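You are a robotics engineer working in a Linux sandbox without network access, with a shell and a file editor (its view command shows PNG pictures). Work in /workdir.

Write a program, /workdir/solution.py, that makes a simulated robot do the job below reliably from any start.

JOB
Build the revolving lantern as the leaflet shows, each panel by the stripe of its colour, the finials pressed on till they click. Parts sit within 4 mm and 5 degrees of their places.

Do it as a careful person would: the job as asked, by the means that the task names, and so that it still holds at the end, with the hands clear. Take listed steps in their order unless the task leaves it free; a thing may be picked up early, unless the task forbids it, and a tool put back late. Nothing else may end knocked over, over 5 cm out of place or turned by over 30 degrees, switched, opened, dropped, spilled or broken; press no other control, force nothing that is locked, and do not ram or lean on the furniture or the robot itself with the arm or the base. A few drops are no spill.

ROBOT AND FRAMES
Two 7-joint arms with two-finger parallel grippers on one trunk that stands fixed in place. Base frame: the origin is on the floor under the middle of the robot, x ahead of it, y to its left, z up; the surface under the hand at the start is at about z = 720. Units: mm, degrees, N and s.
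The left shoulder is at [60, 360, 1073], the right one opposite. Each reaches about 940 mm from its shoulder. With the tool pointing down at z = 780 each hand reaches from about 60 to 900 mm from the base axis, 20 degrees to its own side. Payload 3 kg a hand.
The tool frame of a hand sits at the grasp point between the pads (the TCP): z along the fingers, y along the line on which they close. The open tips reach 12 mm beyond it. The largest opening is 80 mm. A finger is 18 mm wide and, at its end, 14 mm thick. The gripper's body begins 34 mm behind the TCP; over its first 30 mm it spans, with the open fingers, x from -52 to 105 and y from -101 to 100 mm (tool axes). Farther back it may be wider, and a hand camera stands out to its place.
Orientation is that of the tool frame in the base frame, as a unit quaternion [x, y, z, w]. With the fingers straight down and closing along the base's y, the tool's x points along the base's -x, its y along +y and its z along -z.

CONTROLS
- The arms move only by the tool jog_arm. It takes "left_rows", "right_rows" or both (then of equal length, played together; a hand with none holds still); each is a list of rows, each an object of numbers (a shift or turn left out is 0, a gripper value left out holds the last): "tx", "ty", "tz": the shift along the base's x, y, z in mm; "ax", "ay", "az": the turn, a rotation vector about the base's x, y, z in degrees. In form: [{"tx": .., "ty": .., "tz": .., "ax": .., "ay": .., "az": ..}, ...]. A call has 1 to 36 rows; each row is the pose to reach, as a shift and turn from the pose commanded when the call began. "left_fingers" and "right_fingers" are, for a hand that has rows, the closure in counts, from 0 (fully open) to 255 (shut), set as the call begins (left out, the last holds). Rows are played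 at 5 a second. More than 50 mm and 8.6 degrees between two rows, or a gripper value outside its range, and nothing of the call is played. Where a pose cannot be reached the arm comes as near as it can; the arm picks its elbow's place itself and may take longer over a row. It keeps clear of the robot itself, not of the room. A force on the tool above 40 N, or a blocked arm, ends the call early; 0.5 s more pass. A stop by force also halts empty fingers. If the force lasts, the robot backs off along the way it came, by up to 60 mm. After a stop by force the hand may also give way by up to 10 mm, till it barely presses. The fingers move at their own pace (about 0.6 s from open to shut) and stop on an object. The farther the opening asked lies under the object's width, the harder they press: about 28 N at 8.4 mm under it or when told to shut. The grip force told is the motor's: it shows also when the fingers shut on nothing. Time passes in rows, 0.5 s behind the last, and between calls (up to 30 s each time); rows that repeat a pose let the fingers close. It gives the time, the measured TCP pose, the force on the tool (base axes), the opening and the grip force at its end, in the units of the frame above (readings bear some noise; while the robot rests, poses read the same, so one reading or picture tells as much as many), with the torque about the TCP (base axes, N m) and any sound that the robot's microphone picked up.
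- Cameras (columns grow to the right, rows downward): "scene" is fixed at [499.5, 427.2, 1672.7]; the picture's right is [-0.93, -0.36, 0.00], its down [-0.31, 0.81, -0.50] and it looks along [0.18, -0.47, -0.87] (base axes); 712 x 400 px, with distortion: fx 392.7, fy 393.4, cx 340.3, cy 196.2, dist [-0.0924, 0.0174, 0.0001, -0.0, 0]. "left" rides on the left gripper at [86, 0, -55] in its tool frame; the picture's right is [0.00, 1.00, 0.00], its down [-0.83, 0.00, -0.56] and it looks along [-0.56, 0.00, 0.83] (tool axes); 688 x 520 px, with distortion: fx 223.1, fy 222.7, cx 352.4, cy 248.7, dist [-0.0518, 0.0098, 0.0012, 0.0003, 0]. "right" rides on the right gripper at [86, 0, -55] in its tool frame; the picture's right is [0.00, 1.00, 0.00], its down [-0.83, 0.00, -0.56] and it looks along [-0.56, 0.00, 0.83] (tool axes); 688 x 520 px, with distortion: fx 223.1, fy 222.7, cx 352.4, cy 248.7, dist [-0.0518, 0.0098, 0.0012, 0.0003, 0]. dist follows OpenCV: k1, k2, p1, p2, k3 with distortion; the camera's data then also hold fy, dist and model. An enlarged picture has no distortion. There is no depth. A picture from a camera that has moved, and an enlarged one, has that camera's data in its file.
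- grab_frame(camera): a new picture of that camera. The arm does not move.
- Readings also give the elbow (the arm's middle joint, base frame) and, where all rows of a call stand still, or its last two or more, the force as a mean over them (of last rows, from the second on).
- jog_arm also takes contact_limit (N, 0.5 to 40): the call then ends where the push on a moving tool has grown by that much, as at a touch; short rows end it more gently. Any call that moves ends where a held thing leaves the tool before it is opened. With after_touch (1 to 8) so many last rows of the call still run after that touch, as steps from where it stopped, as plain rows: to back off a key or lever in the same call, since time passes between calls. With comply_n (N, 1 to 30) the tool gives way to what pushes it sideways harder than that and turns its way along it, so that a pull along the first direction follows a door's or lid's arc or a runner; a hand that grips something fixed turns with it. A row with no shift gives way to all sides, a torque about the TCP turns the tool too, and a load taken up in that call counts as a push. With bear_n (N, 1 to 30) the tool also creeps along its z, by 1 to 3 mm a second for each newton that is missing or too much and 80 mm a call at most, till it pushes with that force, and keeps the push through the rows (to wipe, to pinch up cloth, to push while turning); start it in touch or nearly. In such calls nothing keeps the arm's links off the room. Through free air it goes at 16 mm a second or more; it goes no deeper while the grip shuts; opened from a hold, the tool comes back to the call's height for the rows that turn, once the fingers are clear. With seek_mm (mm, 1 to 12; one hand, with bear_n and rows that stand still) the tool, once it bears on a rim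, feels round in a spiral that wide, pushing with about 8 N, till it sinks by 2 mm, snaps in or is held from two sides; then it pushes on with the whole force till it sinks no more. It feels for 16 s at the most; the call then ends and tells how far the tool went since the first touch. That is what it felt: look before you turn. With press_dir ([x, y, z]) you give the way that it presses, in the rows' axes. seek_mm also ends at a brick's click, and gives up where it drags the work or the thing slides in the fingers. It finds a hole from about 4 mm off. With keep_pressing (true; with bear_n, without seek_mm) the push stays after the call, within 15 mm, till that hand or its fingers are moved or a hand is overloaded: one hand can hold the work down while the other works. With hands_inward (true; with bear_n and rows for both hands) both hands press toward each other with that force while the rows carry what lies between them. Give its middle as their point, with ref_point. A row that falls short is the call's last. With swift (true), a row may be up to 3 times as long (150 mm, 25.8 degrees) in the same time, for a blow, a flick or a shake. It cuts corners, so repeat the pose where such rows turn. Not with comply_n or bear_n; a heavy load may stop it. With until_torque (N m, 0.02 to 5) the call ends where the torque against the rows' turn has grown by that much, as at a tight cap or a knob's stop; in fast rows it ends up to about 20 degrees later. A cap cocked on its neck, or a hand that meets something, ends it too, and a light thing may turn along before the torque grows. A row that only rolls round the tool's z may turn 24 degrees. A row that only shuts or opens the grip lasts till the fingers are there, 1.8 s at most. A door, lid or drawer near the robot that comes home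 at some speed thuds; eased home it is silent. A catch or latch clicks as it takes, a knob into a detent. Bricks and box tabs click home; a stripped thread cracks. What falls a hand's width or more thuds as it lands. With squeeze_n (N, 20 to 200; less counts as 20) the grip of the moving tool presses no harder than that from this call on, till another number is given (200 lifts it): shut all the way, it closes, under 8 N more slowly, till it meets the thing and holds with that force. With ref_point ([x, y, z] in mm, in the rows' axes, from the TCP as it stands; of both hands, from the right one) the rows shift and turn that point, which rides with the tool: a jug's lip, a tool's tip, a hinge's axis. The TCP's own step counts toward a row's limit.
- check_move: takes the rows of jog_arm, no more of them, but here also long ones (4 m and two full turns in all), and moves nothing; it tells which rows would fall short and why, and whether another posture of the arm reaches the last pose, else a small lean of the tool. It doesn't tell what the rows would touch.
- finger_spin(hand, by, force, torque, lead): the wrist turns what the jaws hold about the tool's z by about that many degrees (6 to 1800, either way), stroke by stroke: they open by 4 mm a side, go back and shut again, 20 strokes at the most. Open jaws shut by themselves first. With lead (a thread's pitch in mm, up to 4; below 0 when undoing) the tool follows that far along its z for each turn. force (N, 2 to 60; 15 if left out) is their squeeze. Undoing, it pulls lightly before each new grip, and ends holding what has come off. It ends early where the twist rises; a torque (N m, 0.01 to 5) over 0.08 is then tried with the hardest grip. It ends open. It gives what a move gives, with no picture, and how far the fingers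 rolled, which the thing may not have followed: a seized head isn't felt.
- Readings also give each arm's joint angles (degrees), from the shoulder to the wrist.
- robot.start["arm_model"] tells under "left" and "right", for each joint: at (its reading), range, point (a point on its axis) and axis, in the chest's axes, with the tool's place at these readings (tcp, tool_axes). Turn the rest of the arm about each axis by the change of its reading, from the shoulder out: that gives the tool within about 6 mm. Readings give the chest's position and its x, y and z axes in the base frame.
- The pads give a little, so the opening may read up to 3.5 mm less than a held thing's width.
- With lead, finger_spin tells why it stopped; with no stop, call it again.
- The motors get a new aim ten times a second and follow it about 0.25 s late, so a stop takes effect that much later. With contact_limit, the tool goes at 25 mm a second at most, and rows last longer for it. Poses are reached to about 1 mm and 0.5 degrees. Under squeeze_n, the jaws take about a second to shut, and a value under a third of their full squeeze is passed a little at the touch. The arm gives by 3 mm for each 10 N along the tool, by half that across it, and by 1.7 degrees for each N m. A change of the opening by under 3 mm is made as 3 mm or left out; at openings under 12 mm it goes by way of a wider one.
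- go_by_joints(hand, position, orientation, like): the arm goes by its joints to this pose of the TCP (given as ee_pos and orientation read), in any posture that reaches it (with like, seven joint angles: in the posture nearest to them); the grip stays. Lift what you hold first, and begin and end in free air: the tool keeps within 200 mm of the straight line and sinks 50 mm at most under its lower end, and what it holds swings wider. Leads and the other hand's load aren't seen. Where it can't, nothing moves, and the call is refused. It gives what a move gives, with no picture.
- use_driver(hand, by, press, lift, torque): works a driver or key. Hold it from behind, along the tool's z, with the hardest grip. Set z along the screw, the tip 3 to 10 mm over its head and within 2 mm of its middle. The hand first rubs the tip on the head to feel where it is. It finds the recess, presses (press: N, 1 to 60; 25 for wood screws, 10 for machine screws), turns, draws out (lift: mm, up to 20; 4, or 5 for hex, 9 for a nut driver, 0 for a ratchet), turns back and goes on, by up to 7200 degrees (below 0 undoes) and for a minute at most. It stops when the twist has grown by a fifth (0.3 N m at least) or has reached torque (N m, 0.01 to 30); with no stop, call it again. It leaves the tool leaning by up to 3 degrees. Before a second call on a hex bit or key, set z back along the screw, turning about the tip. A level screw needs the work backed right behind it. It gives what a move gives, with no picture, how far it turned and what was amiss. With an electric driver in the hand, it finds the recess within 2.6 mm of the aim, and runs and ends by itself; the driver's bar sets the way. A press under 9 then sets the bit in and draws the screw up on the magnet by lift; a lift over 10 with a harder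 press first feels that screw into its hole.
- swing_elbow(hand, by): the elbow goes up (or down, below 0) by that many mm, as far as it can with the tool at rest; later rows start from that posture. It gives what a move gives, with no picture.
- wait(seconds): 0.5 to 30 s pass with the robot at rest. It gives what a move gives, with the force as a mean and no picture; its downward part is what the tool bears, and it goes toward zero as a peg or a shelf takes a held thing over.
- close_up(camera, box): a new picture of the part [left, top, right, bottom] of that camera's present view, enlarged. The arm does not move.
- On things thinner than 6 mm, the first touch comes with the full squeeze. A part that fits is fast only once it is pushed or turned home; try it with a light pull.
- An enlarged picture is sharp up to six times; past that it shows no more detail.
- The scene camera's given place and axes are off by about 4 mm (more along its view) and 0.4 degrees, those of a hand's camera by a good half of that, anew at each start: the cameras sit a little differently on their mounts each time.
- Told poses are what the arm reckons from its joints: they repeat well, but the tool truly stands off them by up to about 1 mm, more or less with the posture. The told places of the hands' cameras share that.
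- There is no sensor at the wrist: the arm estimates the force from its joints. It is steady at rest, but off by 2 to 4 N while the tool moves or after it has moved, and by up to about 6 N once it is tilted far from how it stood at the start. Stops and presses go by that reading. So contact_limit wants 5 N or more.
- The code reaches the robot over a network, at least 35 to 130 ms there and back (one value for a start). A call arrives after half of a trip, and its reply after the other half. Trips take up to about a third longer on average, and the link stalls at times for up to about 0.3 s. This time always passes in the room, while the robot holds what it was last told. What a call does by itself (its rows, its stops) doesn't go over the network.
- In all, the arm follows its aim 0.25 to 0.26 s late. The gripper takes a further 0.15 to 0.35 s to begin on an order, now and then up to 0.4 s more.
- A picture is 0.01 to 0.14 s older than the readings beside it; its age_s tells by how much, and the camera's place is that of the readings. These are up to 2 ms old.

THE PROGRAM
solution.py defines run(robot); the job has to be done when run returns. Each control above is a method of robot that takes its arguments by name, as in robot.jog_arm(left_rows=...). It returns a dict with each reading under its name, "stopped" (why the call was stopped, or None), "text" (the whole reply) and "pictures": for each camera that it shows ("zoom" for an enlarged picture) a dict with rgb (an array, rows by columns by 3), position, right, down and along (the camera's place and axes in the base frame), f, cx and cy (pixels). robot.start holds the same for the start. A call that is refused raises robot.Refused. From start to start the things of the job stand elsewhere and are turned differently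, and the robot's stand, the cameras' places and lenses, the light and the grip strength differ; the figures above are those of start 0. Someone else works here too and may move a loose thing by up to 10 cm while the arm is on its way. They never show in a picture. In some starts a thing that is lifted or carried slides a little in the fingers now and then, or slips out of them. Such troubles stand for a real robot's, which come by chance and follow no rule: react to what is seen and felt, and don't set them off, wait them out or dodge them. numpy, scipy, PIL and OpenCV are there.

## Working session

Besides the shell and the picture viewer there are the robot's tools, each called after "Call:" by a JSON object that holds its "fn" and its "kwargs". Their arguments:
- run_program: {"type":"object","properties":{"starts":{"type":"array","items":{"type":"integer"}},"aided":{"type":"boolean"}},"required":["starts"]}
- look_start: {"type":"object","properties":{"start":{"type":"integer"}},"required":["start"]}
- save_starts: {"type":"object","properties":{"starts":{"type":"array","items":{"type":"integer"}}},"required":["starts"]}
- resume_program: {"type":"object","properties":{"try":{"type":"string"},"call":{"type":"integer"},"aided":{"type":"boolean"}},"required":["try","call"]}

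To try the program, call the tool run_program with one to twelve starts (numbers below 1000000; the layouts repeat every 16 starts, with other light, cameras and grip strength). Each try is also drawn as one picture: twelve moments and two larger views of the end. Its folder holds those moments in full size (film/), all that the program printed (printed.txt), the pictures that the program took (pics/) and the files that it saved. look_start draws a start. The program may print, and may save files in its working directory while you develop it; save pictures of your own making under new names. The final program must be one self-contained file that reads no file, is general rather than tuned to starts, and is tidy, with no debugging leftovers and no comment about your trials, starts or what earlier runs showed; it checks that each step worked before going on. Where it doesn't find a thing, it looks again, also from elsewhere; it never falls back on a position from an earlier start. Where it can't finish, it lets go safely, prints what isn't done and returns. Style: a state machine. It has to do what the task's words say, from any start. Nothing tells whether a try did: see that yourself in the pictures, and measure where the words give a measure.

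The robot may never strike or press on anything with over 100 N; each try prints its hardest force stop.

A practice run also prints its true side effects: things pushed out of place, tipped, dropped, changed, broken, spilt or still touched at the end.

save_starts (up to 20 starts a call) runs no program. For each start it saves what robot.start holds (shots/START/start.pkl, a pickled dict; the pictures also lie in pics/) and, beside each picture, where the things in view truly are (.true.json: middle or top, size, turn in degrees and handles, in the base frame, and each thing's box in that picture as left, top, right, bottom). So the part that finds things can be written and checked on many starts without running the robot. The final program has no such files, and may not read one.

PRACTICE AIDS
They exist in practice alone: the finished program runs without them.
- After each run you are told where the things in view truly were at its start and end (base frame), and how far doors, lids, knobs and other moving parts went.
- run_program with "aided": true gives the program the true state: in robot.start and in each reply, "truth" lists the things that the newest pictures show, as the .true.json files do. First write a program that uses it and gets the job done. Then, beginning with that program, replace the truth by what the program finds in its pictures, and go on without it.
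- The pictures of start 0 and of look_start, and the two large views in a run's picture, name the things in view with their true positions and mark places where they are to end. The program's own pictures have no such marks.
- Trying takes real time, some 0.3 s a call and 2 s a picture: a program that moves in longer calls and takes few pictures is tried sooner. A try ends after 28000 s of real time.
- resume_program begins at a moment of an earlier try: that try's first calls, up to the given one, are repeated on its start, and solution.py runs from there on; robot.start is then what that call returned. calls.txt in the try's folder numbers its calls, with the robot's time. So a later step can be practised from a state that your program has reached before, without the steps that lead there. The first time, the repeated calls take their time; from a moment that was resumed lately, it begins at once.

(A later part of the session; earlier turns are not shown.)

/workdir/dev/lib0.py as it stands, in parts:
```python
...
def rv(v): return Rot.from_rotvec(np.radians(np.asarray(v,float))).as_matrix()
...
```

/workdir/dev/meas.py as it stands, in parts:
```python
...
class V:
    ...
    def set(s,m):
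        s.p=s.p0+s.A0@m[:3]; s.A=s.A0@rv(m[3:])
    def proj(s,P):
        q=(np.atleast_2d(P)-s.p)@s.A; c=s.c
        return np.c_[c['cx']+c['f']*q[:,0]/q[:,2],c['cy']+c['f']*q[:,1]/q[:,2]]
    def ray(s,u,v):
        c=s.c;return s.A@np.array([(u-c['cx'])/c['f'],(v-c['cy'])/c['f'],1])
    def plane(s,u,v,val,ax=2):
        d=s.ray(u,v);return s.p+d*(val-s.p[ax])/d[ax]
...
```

View /workdir/a.png

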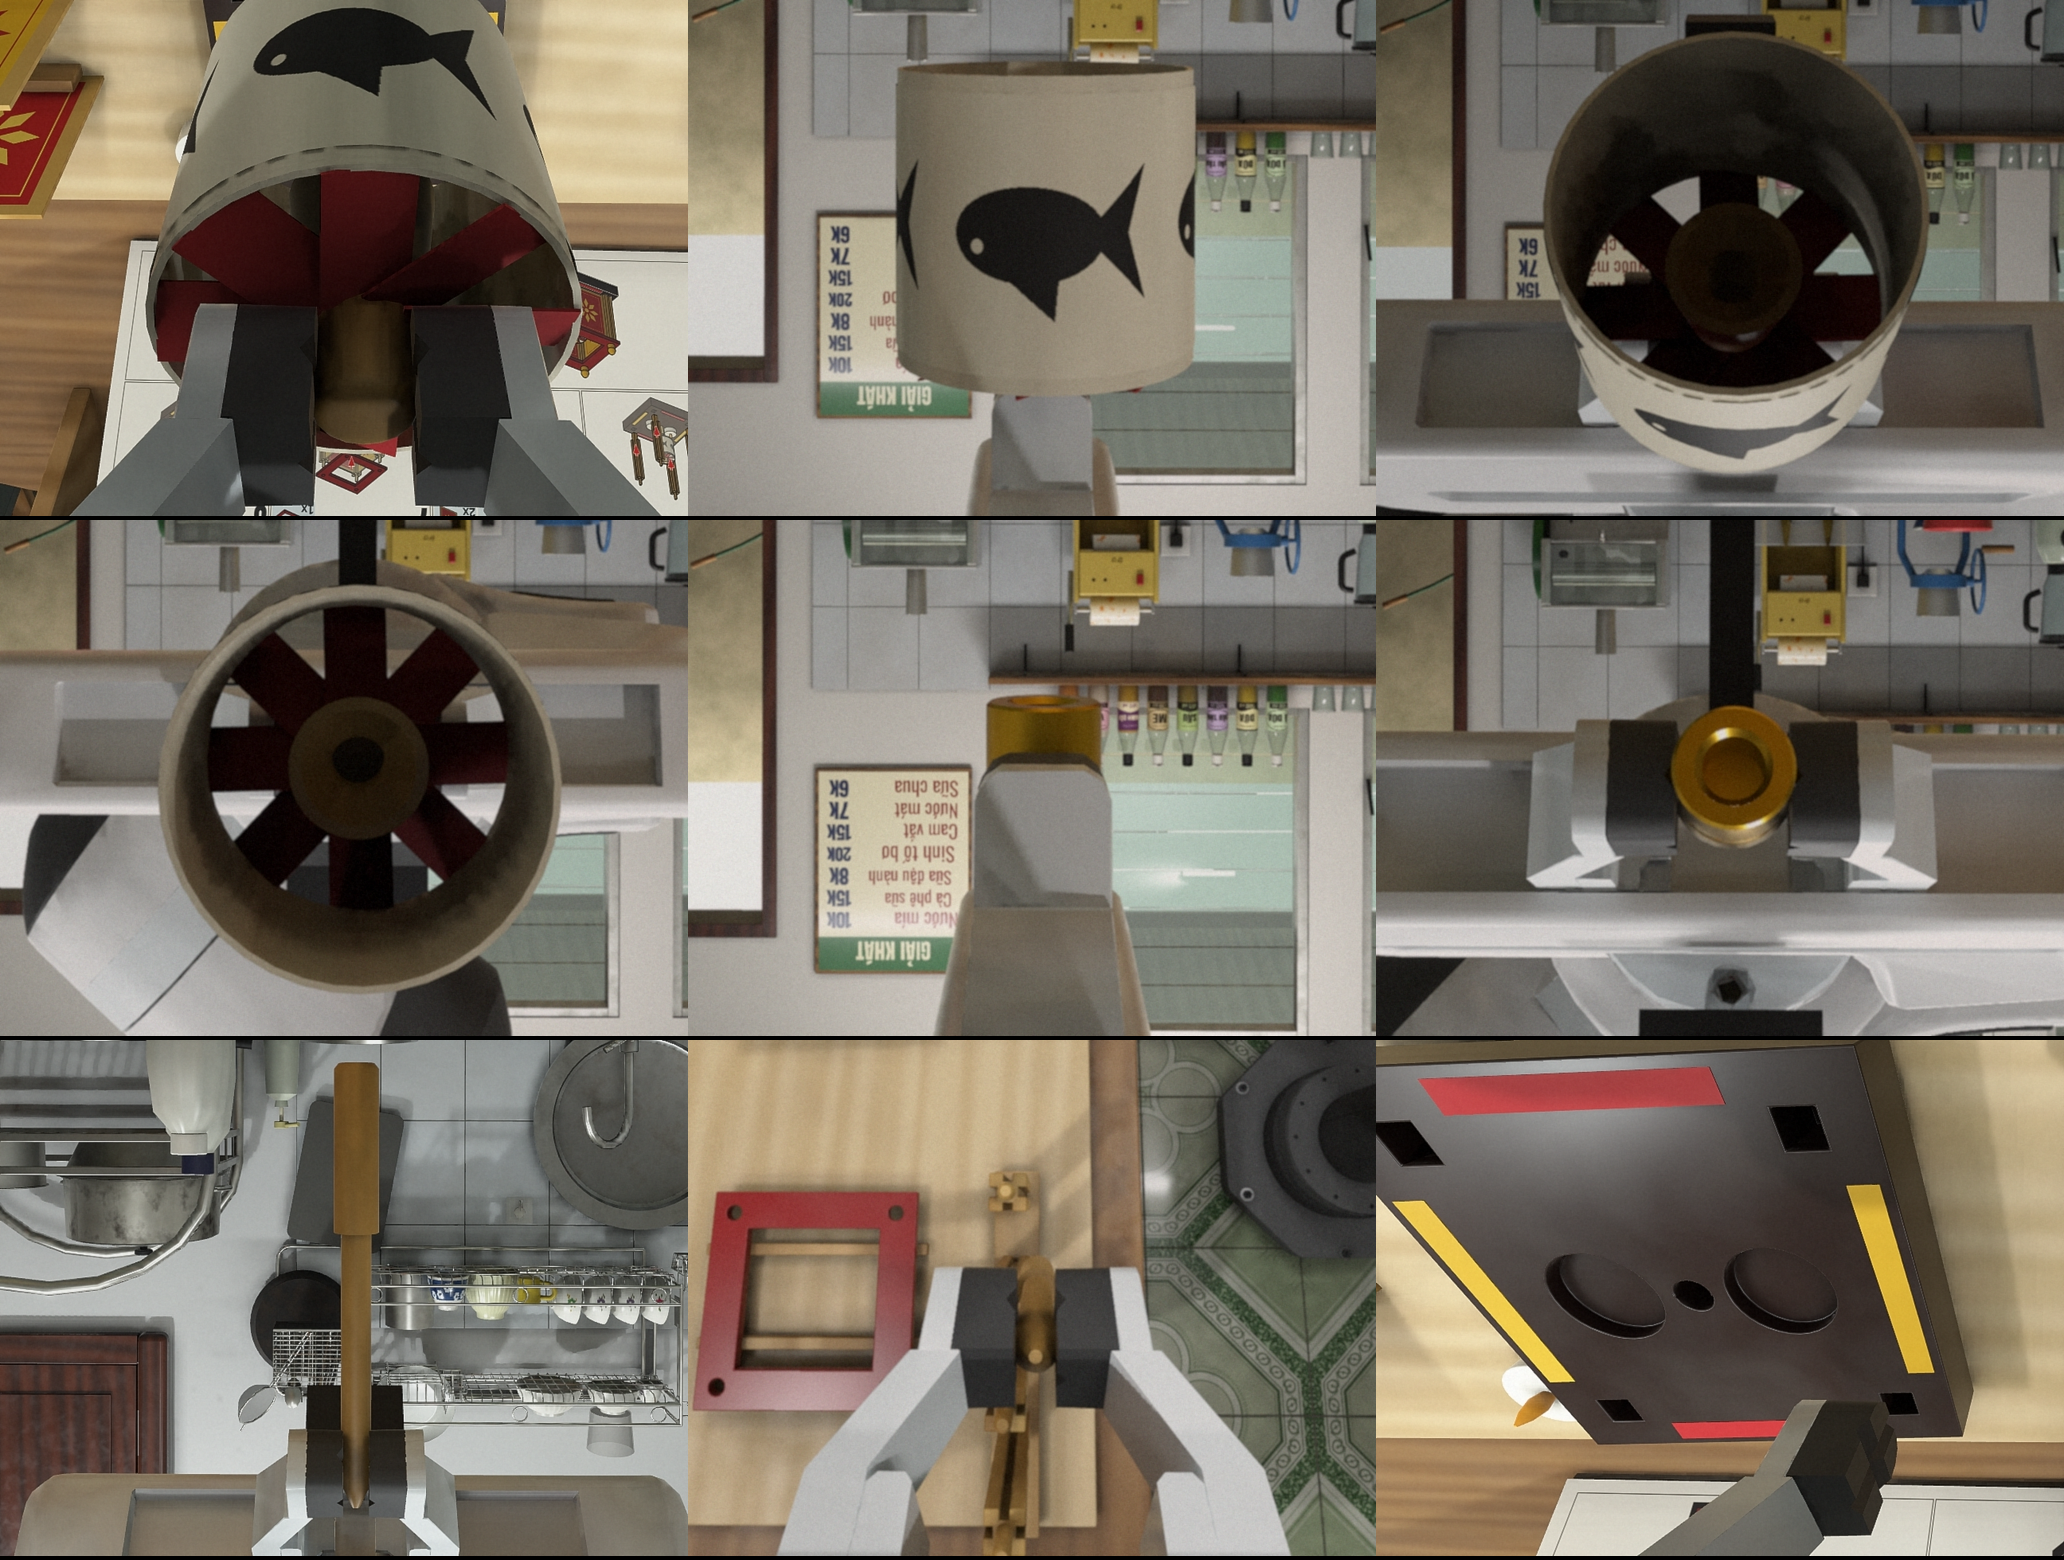

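```bash
cd /workdir/dev; cat > m3.py <<'E'
from meas import *
m=np.load('mount0.npy')
def load(run):
    D=pickle.load(open(f'/workdir/runs/{run}/D.pkl','rb'));vs=[]
    for d in D:
        v=V(d[2],d[1]);v.set(m[:6] if d[1]=='right' else m[6:]);v.rd=d[3];vs.append(v)
    return vs
def tri(*a):
    A=0;b=0
    for v,u,w in a:
        d=v.ray(u,w);d/=np.linalg.norm(d);P=np.eye(3)-np.outer(d,d);A=A+P;b=b+P@v.p
    return np.linalg.solve(A,b)
if __name__=='__main__':
    a=load('005_start0');b=load('007_start0');c=load('008_start0')
    print('post side tcp',b[3].rd['left_ee_pos'])
    for uv in[(1018,715),(1081,715),(1018,819)]:print('tenon',b[3].plane(uv[0]-688,uv[1]-520,94.3,1))
    for uv in[(999,821),(1100,821),(1036,821),(1063,821)]:print('bars',b[3].plane(uv[0]-688,uv[1]-520,90.8,1))
    for uv in[(246,700),(331,700),(389,700),(477,700),(350,722),(350,658),(300,790),(420,790),(360,910)]:print('posttop',a[19].plane(uv[0],uv[1]-520,872))
    for uv in[(325,820),(392,820),(358,782),(358,858)]:print('pegtop',a[19].plane(uv[0],uv[1]-520,890))
    for uv in[(305,805),(413,805)]:print('pegch',a[19].plane(uv[0],uv[1]-520,887))
    for uv in[(334,1062),(380,1062),(334,1234),(380,1234),(342,1240),(371,1240),(342,1400),(371,1400),(357,1508),(346,1485)]:print('spindle',c[8].plane(uv[0],uv[1]-1040,150,1))
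    for uv in[(896,70),(1195,70),(896,360),(1195,360)]:print('carousel',c[2].plane(uv[0]-688,uv[1],-100,1),c[2].rd['right_ee_pos'])
    for uv in[(270,1178),(243,1330),(373,1193),(346,1351),(412,1196),(382,1360),(465,1245),(443,1338),(487,1295)]:print('finial',a[11].plane(uv[0],uv[1]-1040,740.5))
    for uv in[(772,20),(1303,20),(877,419),(1199,419),(883,124),(1192,124),(925,374),(1148,374),(818,82),(858,82),(838,58),(838,105)]:print('crown',a[18].plane(uv[0]-688,uv[1],748))
    for uv in[(1317,465),(1376,345)]:print('board',a[18].plane(uv[0]-688,uv[1],732))
    print('rail',tri((a[8],1204-688,166),(a[9],386,749-520)),tri((a[8],1204-688,186),(a[9],380,773-520)),tri((a[8],874-688,166),(a[9],2,750-520)),tri((a[8],1188-688,118),(a[9],394,688-520)))
    for uv in[(1224,1238),(1213,1363),(700,1236)]:print('rack',a[23].plane(uv[0]-688,uv[1]-1040,752))
    print('rack foot',a[23].plane(1217-688,1206-1040,732),'bar foot',a[23].plane(941-688,1276-1040,605.5,0))
    for uv in[(1102,1300),(1170,1300)]:print('rackhole',a[23].plane(uv[0]-688,uv[1]-1040,752))
    for uv in[(826,143),(1230,145),(862,502),(1318,507),(890,476),(1281,480),(1056,307)]:print('panel',a[8].plane(uv[0]-688,uv[1],715.5,0))
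    print('flame',tri((a[0],51,385),(a[1],760-688,390)), tri((a[0],65,360),(a[1],772-688,362)))
E
python3 m3.py
```

```text
post side tcp [599.9, 100.3, 1049.9]
tenon [606.258  94.3   919.644]
tenon [594.412  94.3   919.652]
tenon [606.257  94.3   939.197]
bars [609.7   90.8  939.72]
bars [590.965  90.8   939.722]
bars [602.834  90.8   939.721]
bars [597.826  90.8   939.721]
posttop [608.307 211.142 872.   ]
posttop [608.308 218.078 872.   ]
posttop [608.309 222.812 872.   ]
posttop [608.311 229.993 872.   ]
posttop [609.848 219.619 872.   ]
posttop [605.441 219.648 872.   ]
posttop [614.772 215.361 872.   ]
posttop [614.775 225.502 872.   ]
posttop [624.144 220.412 872.   ]
pegtop [614.908 217.931 890.   ]
pegtop [614.909 222.81  890.   ]
pegtop [612.48  220.341 890.   ]
pegtop [617.411 220.327 890.   ]
pegch [614.266 216.376 887.   ]
pegch [614.268 224.421 887.   ]
spindle [605.539 150.    939.424]
spindle [593.37  150.    939.399]
spindle [605.433 150.    984.964]
spindle [593.253 150.    984.925]
spindle [603.31  150.    986.548]
spindle [595.632 150.    986.522]
spindle [ 603.21   150.    1028.983]
spindle [ 595.524  150.    1028.95 ]
spindle [ 599.164  150.    1057.647]
spindle [ 602.095  150.    1051.551]
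carousel [ 571.972 -100.    1012.437] [599.9, -100.0, 1080.4]
carousel [ 630.141 -100.    1012.498] [599.9, -100.0, 1080.4]
carousel [ 571.868 -100.    1068.971] [599.9, -100.0, 1080.4]
carousel [ 630.145 -100.    1069.061] [599.9, -100.0, 1080.4]
finial [635.199 -81.84  740.5  ]
finial [654.733 -84.838 740.5  ]
finial [636.93  -71.317 740.5  ]
finial [657.603 -73.448 740.5  ]
finial [637.268 -67.312 740.5  ]
finial [658.858 -69.397 740.5  ]
finial [643.298 -61.405 740.5  ]
finial [655.698 -62.826 740.5  ]
finial [649.79  -58.515 740.5  ]
crown [687.272 118.425 748.   ]
crown [687.262 262.885 748.   ]
crown [832.076 118.205 748.   ]
crown [832.065 263.542 748.   ]
crown [712.647 143.767 748.   ]
crown [712.641 237.541 748.   ]
crown [806.853 143.385 748.   ]
crown [806.846 237.074 748.   ]
crown [701.726 127.01  748.   ]
crown [701.725 138.609 748.   ]
crown [695.91  134.246 748.   ]
crown [707.583 131.362 748.   ]
board [879.533 341.283 732.   ]
board [802.654 340.861 732.   ]
rail [ 708.551 -263.397  747.344] [ 710.993 -264.054  752.122] [ 706.932 -343.853  750.264] [ 705.571 -264.362  730.972]
rack [597.445 338.297 752.   ]
rack [627.592 338.273 752.   ]
rack [596.926 231.984 752.   ]
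rack foot [600.047 339.272 732.   ] bar foot [605.5   280.569 753.238]
rackhole [611.919 313.901 752.   ]
rackhole [611.928 328.129 752.   ]
panel [ 715.5   -355.785  729.639]
panel [ 715.5   -251.61   729.121]
panel [ 715.5   -346.992  843.606]
panel [ 715.5   -262.068  843.798]
panel [ 715.5   -341.632  837.444]
panel [ 715.5   -267.29   837.555]
panel [ 715.5   -304.121  790.318]
flame [ 829.218 -193.268  761.777] [ 814.259 -183.726  759.677]
```

```bash
cd /workdir/dev; cat > k1.py <<'E'
from meas import *
def fk(m,q):
    R=np.eye(3);t=np.zeros(3);P=[];A=[]
    for i in range(7):
        a=np.array(m['axis'][i]);a=a/np.linalg.norm(a);p=np.array(m['point'][i])+[0,0,1073]
        P.append(R@p+t);A.append(R@a)
        Q=rv(a*(q[i]-m['at'][i]));t=R@(p-Q@p)+t;R=R@Q
    return np.array(P),np.array(A),R@(np.array(m['tcp'])+[0,0,1073])+t,R@np.array(m['tool_axes']).T
if __name__=='__main__':
  for run,s in(('005_start0',0),('008_start0',0),('006_start15',15)):
    st=pickle.load(open(f'/workdir/shots/{s}/start.pkl','rb'))
    e=[]
    for d in pickle.load(open(f'/workdir/runs/{run}/D.pkl','rb')):
        for h in('left','right'):
            P,A,p,R=fk(st['arm_model'][h],d[3][h+'_joint angles']); e.append(np.r_[p-d[3][h+'_ee_pos'],np.degrees(Rot.from_matrix(R@Rot.from_quat(d[3][h+'_orientation']).as_matrix().T).as_rotvec())])
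    print(abs(np.array(e)).max(0),np.std(e,0))
  def caps(P,A,p,R):
    z=R[:,2];w=P[4];e=P[3];a6=A[5];f=A[4]*np.sign(A[4]@(w-e));j7=p-207*z
    return [(e-a6*0-A[3]*45,e+A[3]*45,62),(w-f*384,w-f*230,60),(w-f*220+a6*20,w-f*130+a6*80,42),(w-f*130+a6*85,w+a6*88,45),(w-a6*12,w+a6*60,50),(w,j7,48),(j7-z*45,p-z*135,48)]
  ims=[]
  D=pickle.load(open('/workdir/runs/006_start15/D.pkl','rb'))
  L=[(D[i][2],D[i][3],15) for i in(0,2)]
  for s in(0,3,4,10):
    st=pickle.load(open(f'/workdir/shots/{s}/start.pkl','rb'));c=st['pictures']['scene']
    K=np.array([[c['f'],0,c['cx']],[0,c['fy'],c['cy']],[0,0,1]]);c=dict(c,rgb=cv2.undistort(c['rgb'],K,np.array(c['dist'])));L.append((c,st,s))
  for c,rd,s in L:
    st=pickle.load(open(f'/workdir/shots/{s}/start.pkl','rb'));v=V(c,'scene');img=c['rgb'].copy()
    for h in('left','right'):
        for a,b,r in caps(*fk(st['arm_model'][h],rd[h+'_joint angles'])):
            S=np.random.randn(400,3);S*=r/np.linalg.norm(S,axis=1)[:,None]
            cv2.polylines(img,[cv2.convexHull(v.proj(np.r_[a+S,b+S]).astype(np.int32))],True,(0,255,0),1)
    ims.append(img[:395,:705])
  cv2.imwrite('/workdir/a.png',np.vstack([np.hstack(ims[i:i+2]) for i in(0,2,4)])[...,::-1])
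E
python3 k1.py
```

```text
[0.603 0.866 1.004 0.092 0.132 0.187] [0.256 0.303 0.398 0.037 0.056 0.068]
[0.687 0.787 0.922 0.072 0.096 0.134] [0.412 0.436 0.281 0.029 0.042 0.071]
[0.555 0.911 0.759 0.119 0.113 0.143] [0.287 0.484 0.403 0.048 0.081 0.072]
```

View /workdir/a.png

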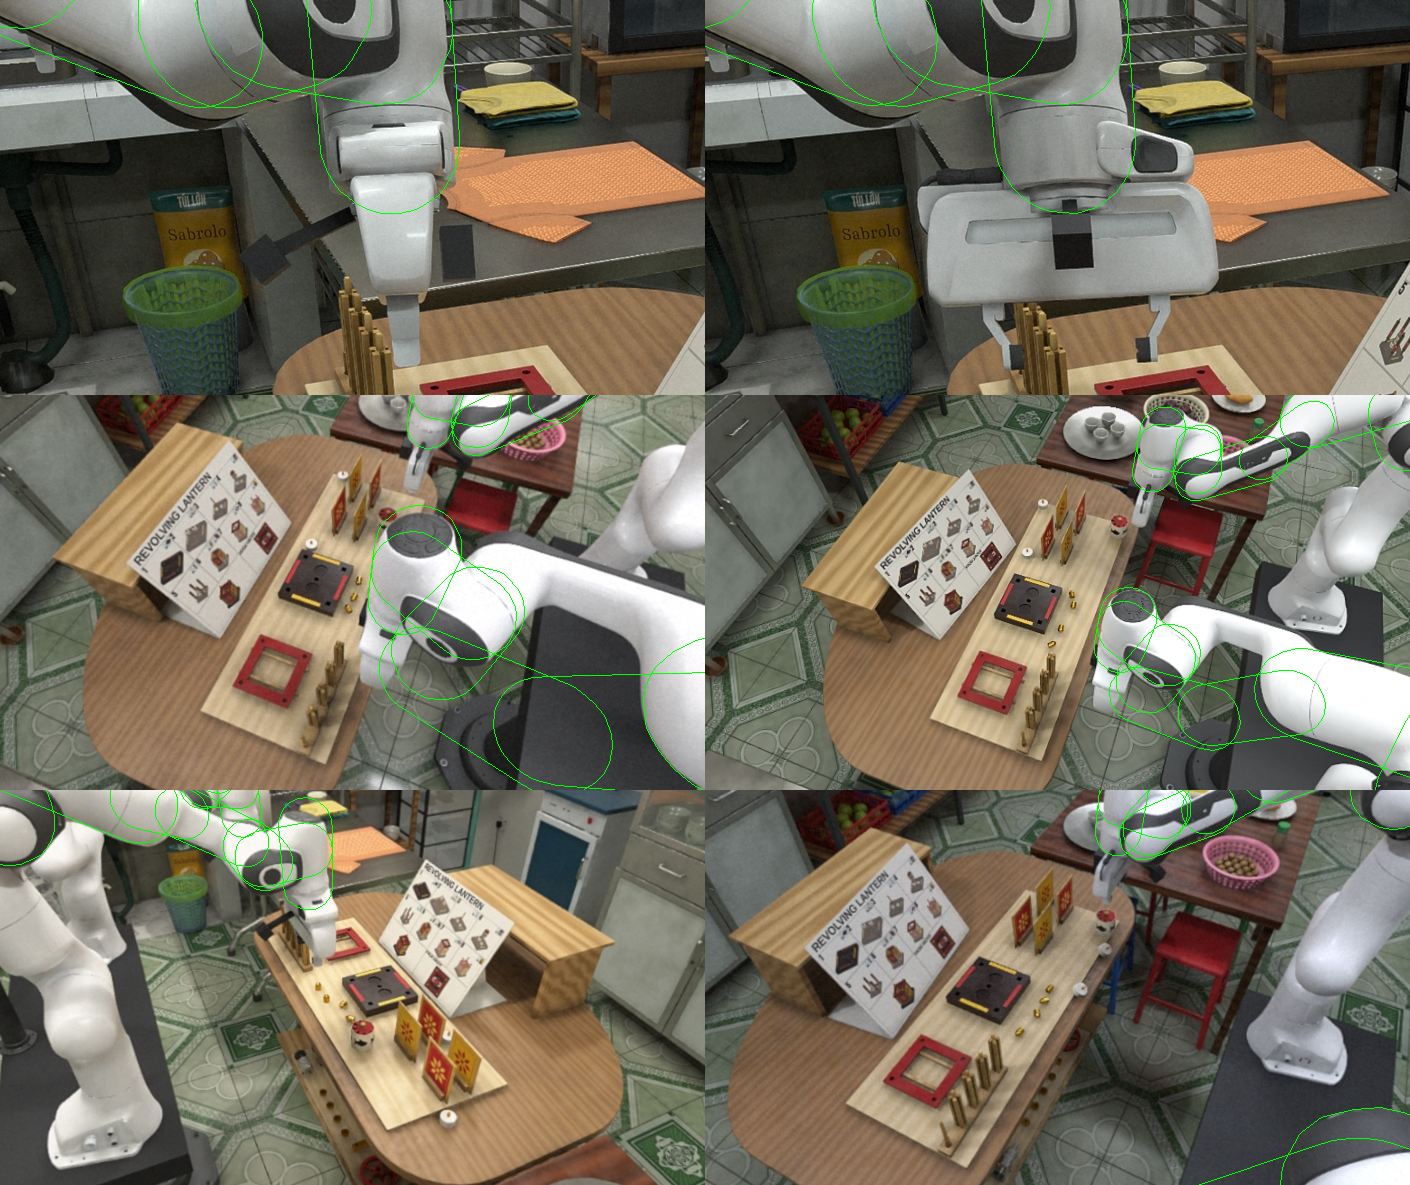

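```bash
mkdir -p /workdir/src; cd /workdir/src; cat > a_geometry.py <<'E'
"""Builds the revolving lantern of the leaflet with two arms and their hand cameras."""
import itertools
import math

import cv2
import numpy as np
from scipy.spatial.transform import Rotation

# ----------------------------------------------------------------------------------------------
# Geometry. Lengths are in mm, angles in degrees, poses are 4 x 4 matrices.
# ----------------------------------------------------------------------------------------------
UP = np.array([0.0, 0.0, 1.0])
TOOL_DOWN = np.diag([-1.0, 1.0, -1.0])


def turn(vector):
    """The rotation matrix of a rotation vector."""
    return cv2.Rodrigues(np.radians(np.asarray(vector, float)))[0]


def turn_vector(matrix):
    return np.degrees(Rotation.from_matrix(matrix).as_rotvec())


def pose(position=(0, 0, 0), rotation=None):
    result = np.eye(4)
    result[:3, 3] = position
    if rotation is not None:
        result[:3, :3] = rotation
    return result


def flat_pose(x, y, z, yaw=0.0):
    return pose((x, y, z), turn((0, 0, yaw)))


def inverse(frame):
    return pose(-frame[:3, :3].T @ frame[:3, 3], frame[:3, :3].T)


def apply(frame, points):
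    return np.asarray(points, float) @ frame[:3, :3].T + frame[:3, 3]


def shifted(frame, by):
    return pose(frame[:3, 3] + by, frame[:3, :3])


def between(start, end, share):
    spin = turn_vector(end[:3, :3] @ start[:3, :3].T)
    return pose(start[:3, 3] + share * (end[:3, 3] - start[:3, 3]),
                turn(share * spin) @ start[:3, :3])


def distance(a, b):
    return float(np.linalg.norm(a[:3, 3] - b[:3, 3]))


def angle_between(a, b):
    return float(np.linalg.norm(turn_vector(a[:3, :3] @ b[:3, :3].T)))


def unit(vector):
    return np.asarray(vector, float) / (np.linalg.norm(vector) + 1e-12)


def heading(vector):
    return math.degrees(math.atan2(vector[1], vector[0]))


def yaw_of(frame):
    return heading(frame[:3, 0])


def tilt_of(frame):
    return math.degrees(math.acos(np.clip(frame[2, 2], -1, 1)))


def wrapped(angle, period=360.0):
    return (angle + period / 2) % period - period / 2


def aligning(a, b):
    """The shortest rotation that takes the direction a to the direction b."""
    axis, cosine = np.cross(a, b), float(np.dot(a, b))
    if np.linalg.norm(axis) < 1e-9:
        return np.eye(3) if cosine > 0 else turn(180 * unit(np.cross(a, (0.6, 0.8, 0.1))))
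    return turn(unit(axis) * math.degrees(math.atan2(np.linalg.norm(axis), cosine)))


def tool_rotation(towards, lean, spin=0.0, roll=0.0):
    """A tool that leans from straight down towards a heading.

    With spin 0 its camera is under it, with spin 180 on top; roll tips the closing line."""
    return (turn((0, 0, towards)) @ turn((roll, 0, 0)) @ turn((0, -lean, 0))
            @ turn((0, 0, spin)) @ TOOL_DOWN)


class Solid:
    """A box or an upright cylinder in the frame of the thing that it belongs to."""

    def __init__(self, frame, half, is_round=False):
        self.frame, self.half, self.is_round = frame, np.asarray(half, float), is_round
        self.reach = float(np.linalg.norm(self.half))

    def moved(self, frame):
        return Solid(frame @ self.frame, self.half, self.is_round)

    def gap(self, points):
        """The signed distance of each point from the surface."""
        local = (points - self.frame[:3, 3]) @ self.frame[:3, :3]
        if self.is_round:
            over = np.stack([np.hypot(local[:, 0], local[:, 1]) - self.half[0],
                             np.abs(local[:, 2]) - self.half[2]], 1)
        else:
            over = np.abs(local) - self.half
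        return np.sqrt((np.maximum(over, 0) ** 2).sum(1)) + np.minimum(over.max(1), 0)

    def hides(self, eye, points, grown=0.0):
        """Which of the points lie behind this solid as seen from the eye."""
        start = (eye - self.frame[:3, 3]) @ self.frame[:3, :3]
        way = (points - eye) @ self.frame[:3, :3]
        way = np.where(np.abs(way) < 1e-9, 1e-9, way)
        half = self.half + grown
        one, other = (-half - start) / way, (half - start) / way
        enter, leave = np.minimum(one, other).max(1), np.maximum(one, other).min(1)
        if self.is_round:
            square = (way[:, :2] ** 2).sum(1)
            middle = -(way[:, :2] @ start[:2]) / square
            spread = middle ** 2 - (start[:2] @ start[:2] - half[0] ** 2) / square
            spread = np.sqrt(np.maximum(spread, 0))
            enter, leave = np.maximum(enter, middle - spread), np.minimum(leave, middle + spread)
        return (enter < leave) & (enter < 1) & (leave > 0)

    def skin(self, spacing):
        """Points on the surface, at most the spacing apart."""
        def ticks(half):
            return np.linspace(-half, half, math.ceil(2 * half / spacing) + 1)

        if self.is_round:
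            radius, points = self.half[0], []
            rings = [(radius, z) for z in ticks(self.half[2])]
            rings += [(r, side * self.half[2]) for side in (-1, 1)
                      for r in np.arange(radius - spacing, 0, -spacing)]
            for r, z in rings:
                angles = np.linspace(0, 2 * np.pi, max(6, math.ceil(6.3 * r / spacing)), False)
                points.append(np.c_[r * np.cos(angles), r * np.sin(angles), z + 0 * angles])
            return apply(self.frame, np.vstack(points))
        grid = np.stack(np.meshgrid(*[ticks(half) for half in self.half]), -1).reshape(-1, 3)
        return apply(self.frame, grid[(np.abs(grid) > self.half - 1e-6).any(1)])


def box(x, y, z):
    """A box from the ranges that it spans."""
    spans = np.array([x, y, z], float)
    return Solid(pose(spans.mean(1)), np.abs(spans[:, 1] - spans[:, 0]) / 2)


def cylinder(radius, z):
    return Solid(pose((0, 0, (z[0] + z[1]) / 2)), (radius, radius, abs(z[1] - z[0]) / 2), True)


def least_gap(points, solids, radii=0.0):
    """The least distance between the balls around the points and the solids."""
    low, high = points.min(0), points.max(0)
    margin, least = np.max(radii) + 40.0, 40.0
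    for solid in solids:
        middle = solid.frame[:3, 3]
        extent = np.abs(solid.frame[:3, :3]) @ solid.half + margin
        if (middle + extent > low).all() and (middle - extent < high).all():
            least = min(least, float((solid.gap(points) - radii).min()))
    return least


E
cat > b_arm.py <<'E'
# ----------------------------------------------------------------------------------------------
# The shape and the kinematics of an arm.
# ----------------------------------------------------------------------------------------------
FINGER_TIP = 12.0          # how far the pads reach beyond the TCP
PAD_MIDDLE = 3.0           # where the middle of the pads lies along the tool
WRIST_BACK = 207.0         # from the TCP back to the level of the wrist
WRIST_ASIDE = 88.0         # from the tool's axis to the middle of the wrist
WRIST_REACH = 715.0        # from the shoulder to the wrist, a little short of full stretch
PALM = [box((-17, 17), (-98, 98), (-44, -34)), box((-23, 23), (-101, 101), (-68, -42)),
        box((-29, 29), (-104, 101), (-100, -68)), box((-52, -28), (-14, 14), (-83, -41)),
        box((28, 55), (-7, 7), (-96, -70)), box((55, 75), (-7, 7), (-84, -58)),
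        cylinder(45, (-160, -106)), box((-36, 36), (20, 88), (-148, -106)),
        box((-12, 12), (-106, -30), (-116, -100))]
CAMERA_BODY = box((72, 107), (-21, 21), (-77, -38))
PALM_SKIN = np.vstack([solid.skin(9.0) for solid in PALM + [CAMERA_BODY]])
PALM_SKIN = PALM_SKIN[np.min([solid.gap(PALM_SKIN) for solid in PALM], 0) > -1.0]


def finger_solids(opening):
    """Both fingers in the tool frame, at an opening."""
    sections = [(9, (0, 14), (-6, 8)), (7, (0, 14), (8, FINGER_TIP)), (9.5, (7, 20), (-15, -6)),
                (10, (11, 26), (-34, -15))]
    return [box((-half, half), side * (opening / 2 + np.array(y)), z)
            for side in (-1, 1) for half, y, z in sections]


FINGER_SKIN = np.vstack([solid.skin(5.0) for solid in finger_solids(0.2)])


def finger_skin(opening):
    return FINGER_SKIN + np.outer(np.sign(FINGER_SKIN[:, 1]), (0, opening / 2, 0))


class Kinematics:
    """Joint angles to poses and back, for many postures at once."""

    def __init__(self, start, hand):
        model = start["arm_model"][hand]
        chest = pose(start["chest position"], np.array(start["chest axes"], float).T)
        self.zero = np.array(model["at"], float)
        self.limits = np.array(model["range"], float)
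        self.points = apply(chest, model["point"])
        self.axes = np.array([chest[:3, :3] @ unit(axis) for axis in model["axis"]])
        axes = Rotation.from_matrix(np.array(model["tool_axes"], float).T).as_matrix()
        self.tool = chest @ pose(model["tcp"], axes)
        self.shoulder = self.points[1]
        self.side = math.copysign(1.0, self.shoulder[1])
        self.crosses = np.array([np.cross(np.eye(3), axis) for axis in self.axes])

    def forward(self, joints):
        """Tool poses, and a point on and the direction of each joint's axis."""
        angles = np.radians(np.atleast_2d(joints) - self.zero)
        rotation, shift = np.tile(np.eye(3), (len(angles), 1, 1)), np.zeros((len(angles), 3))
        points, axes = [], []
        for i, cross in enumerate(self.crosses):
            points.append(rotation @ self.points[i] + shift)
            axes.append(rotation @ self.axes[i])
            angle = angles[:, i, None, None]
            rotation = rotation @ (np.eye(3) + np.sin(angle) * cross
                                   + (1 - np.cos(angle)) * (cross @ cross))
            shift = points[-1] - rotation @ self.points[i]
        moved = np.tile(np.eye(4), (len(angles), 1, 1))
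        moved[:, :3, :3], moved[:, :3, 3] = rotation, shift
        return moved @ self.tool, np.stack(points, 1), np.stack(axes, 1)

    def slack(self, tool):
        """How much farther the arm could stretch at a tool pose, at best."""
        way = tool[:3, 3] - WRIST_BACK * tool[:3, 2] - self.shoulder
        along = float(way @ tool[:3, 2])
        across = math.sqrt(max(way @ way - along ** 2, 0.0))
        return WRIST_REACH - math.hypot(along, across - WRIST_ASIDE)

    def solve(self, targets, seeds, rounds=40, settle=0.0):
        """Joints for each target from its seed, and whether the target is reached.

        With settle, the spare joint motion leads the elbow up and away from the joints' ends."""
        joints, scale = np.array(seeds, float), 300.0
        low, high = self.limits[:, 0] + 4, self.limits[:, 1] - 4
        low[3] = 33.0
        for count in range(rounds + 1):
            tools, points, axes = self.forward(joints)
            twist = Rotation.from_matrix(targets[:, :3, :3] @ tools[:, :3, :3].transpose(0, 2, 1),
                                         assume_valid=True).as_rotvec()
            error = np.c_[(targets[:, :3, 3] - tools[:, :3, 3]) / scale, twist]
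            size = np.linalg.norm(error, axis=1)
            if count == rounds or (not settle and size.max() < 5e-4):
                return joints, size < 4e-3
            jacobian = np.concatenate(
                [np.cross(axes, tools[:, None, :3, 3] - points) / scale, axes], 2)
            pull = np.zeros_like(joints)
            if settle and count < rounds - 8:
                pull = -settle * ((joints - (low + high) / 2) / (high - low) * 2) ** 5
                pull[:, 2] -= 0.3 * settle * np.radians(joints[:, 2])
            error *= np.minimum(1, 0.5 / (size + 1e-9))[:, None]
            error -= np.einsum("nji,nj->ni", jacobian, pull)
            gram = jacobian.transpose(0, 2, 1) @ jacobian + 1e-3 * np.eye(6)
            step = (jacobian @ np.linalg.solve(gram, error[..., None]))[..., 0] + pull
            step *= np.minimum(1, 0.5 / (np.abs(step).max(1) + 1e-9))[:, None]
            joints = np.clip(joints + np.degrees(step), low, high)

    def postures(self, target, near=None):
        """The distinct comfortable postures that reach a tool pose."""
        swing = -self.side * heading(target[:3, 3] - self.shoulder)
        seeds = [(swing, 40, 0, 85, wrist, bend, last) for last in (-150, -45, 60)
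                 for wrist, bend in ((0, 45), (80, 40), (-80, 40), (0, -10))]
        seeds = ([] if near is None else [near]) + seeds
        joints, reached = self.solve(np.tile(target, (len(seeds), 1, 1)), seeds, settle=0.6)
        found = []
        for posture in joints[reached]:
            upright = abs(posture[2]) < 75 and posture[1] > -45
            if upright and all(np.abs(posture - other).max() > 25 for other in found):
                found.append(posture)
        return found

    def follow(self, joints, waypoints):
        """The postures along straight moves through the waypoints, or None if out of reach."""
        path, start = [np.array(joints, float)], self.forward(joints)[0][0]
        for end in waypoints:
            steps = max(1, math.ceil(max(distance(start, end) / 30, angle_between(start, end) / 8)))
            for step in range(1, steps + 1):
                joints, reached = self.solve(between(start, end, step / steps)[None], path[-1:], 12)
                if not reached[0] or np.abs(joints[0] - path[-1]).max() > 30:
                    return None
                path.append(joints[0])
            start = end
        return np.array(path)

    def balls(self, joints):
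        """Balls that cover the arm from the elbow to the hand: their middles and radii."""
        tools, points, axes = self.forward(joints)
        wrist, elbow, across = points[:, 4], points[:, 3], -axes[:, 5]
        back = axes[:, 4] * np.sign(((elbow - wrist) * axes[:, 4]).sum(1))[:, None]
        along = tools[:, :3, 2]
        neck = tools[:, :3, 3] - WRIST_BACK * along
        rods = [(neck - 50 * along, neck + 50 * along, 47, 5), (neck - 8 * across, wrist, 50, 4),
                (wrist - 8 * across, wrist + 80 * across, 52, 4),
                (wrist + 90 * across + 50 * back, wrist + 70 * across + 160 * back, 42, 4),
                (wrist + 40 * across + 190 * back, wrist + 240 * back, 58, 2),
                (wrist + 290 * back, elbow, 75, 3)]
        middles = [a + (b - a) * share for a, b, _, count in rods
                   for share in np.linspace(0, 1, count)]
        radii = [radius for _, _, radius, count in rods for _ in range(count)]
        return np.stack(middles, 1), np.array(radii, float)


E
cat > ../dev/f1.py <<'E'
import pickle,json,glob,time,sys
exec(open('/workdir/src/a_geometry.py').read()+open('/workdir/src/b_arm.py').read())
np.set_printoptions(suppress=True,precision=0,linewidth=200)
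print(len(PALM_SKIN),len(FINGER_SKIN))
def truth(s):
    T={}
    for f in glob.glob(f'/workdir/shots/{s}/pics/*.true.json'):
        for t in json.load(open(f))['things']: T[(t['name'],tuple(t['centre']))]=t
    return list(T.values())
for s in range(16):
    st=pickle.load(open(f'/workdir/shots/{s}/start.pkl','rb'));K=Kinematics(st,'right');T=truth(s)
    cr=[t for t in T if 'crown' in t['name']][0]['centre'];B=np.array([cr[0],cr[1]-270,0])
    sol=[box((-80,80),(-80,80),(732,760)).moved(pose(B)),box((-205,120),(-420,420),(700,732)).moved(pose(B))]
    for t in T:
        if 'panel' in t['name']:
            c=t['centre'];sol+=[box((-4.5,4.5),(-52,52),(732,850)).moved(pose((c[0],c[1],0))),box((-11,11),(-40,40),(732,751)).moved(pose((c[0],c[1],0)))]
    for t in T:
        if t['tilt']>5 or not('tea' in t['name'] or 'carou' in t['name']):continue
        c=np.array(t['centre']);z0=t['foot_top_z'][0]
        modes=[('body',14,44),('flame',29,20)] if 'tea' in t['name'] else [('knob',66,26)]
        for name,h,op in modes:
          for rolls in ((0,),(-20,-10,10,20)):
            best=[];t0=time.time()
            for lean in range(0,61,5):
                for to in range(-180,180,10):
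                    for sp in(0,180):
                      for roll in rolls:
                        R=tool_rotation(to,lean,sp,roll);tool=pose(np.r_[c[:2],z0+h]-R[:,2]*3,R)
                        if K.slack(tool)<0: continue
                        g=min(least_gap(apply(tool,PALM_SKIN),sol)-2,least_gap(apply(tool,finger_skin(op)),sol)+4)
                        if g>0:best.append((g,lean,to,sp,roll,tool))
            best.sort(key=lambda b:-min(b[0],12)+b[1]*.05);out=None
            for b in best[:30]:
                for q in K.postures(b[5]):
                    m,r=K.balls(q);g=least_gap(m[0],sol,r)
                    if g>3: out=(round(b[0],1),b[1:5],round(g),q);break
                if out:break
            print(s,t['name'][-9:],(c-B)[:2],name,len(best),out,'%.1fs'%(time.time()-t0),flush=True)
            if out and out[0]>4:break
          if out and out[0]>4 and rolls==(0,):break
E
cd ../dev; python3 -c "import scipy;print(scipy.__version__)"; timeout 550 python3 f1.py
```

```text
1.16.1
1982 504Traceback (most recent call last):
  File "/workdir/dev/f1.py", line 34, in <module>
    for q in K.postures(b[5]):
             ~~~~~~~~~~^^^^^^
  File "<string>", line 281, in postures
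  File "<string>", line 256, in solve
  File "scipy/spatial/transform/_rotation.pyx", line 1014, in scipy.spatial.transform._rotation.Rotation.from_matrix
TypeError: from_matrix() got an unexpected keyword argument 'assume_valid'
```

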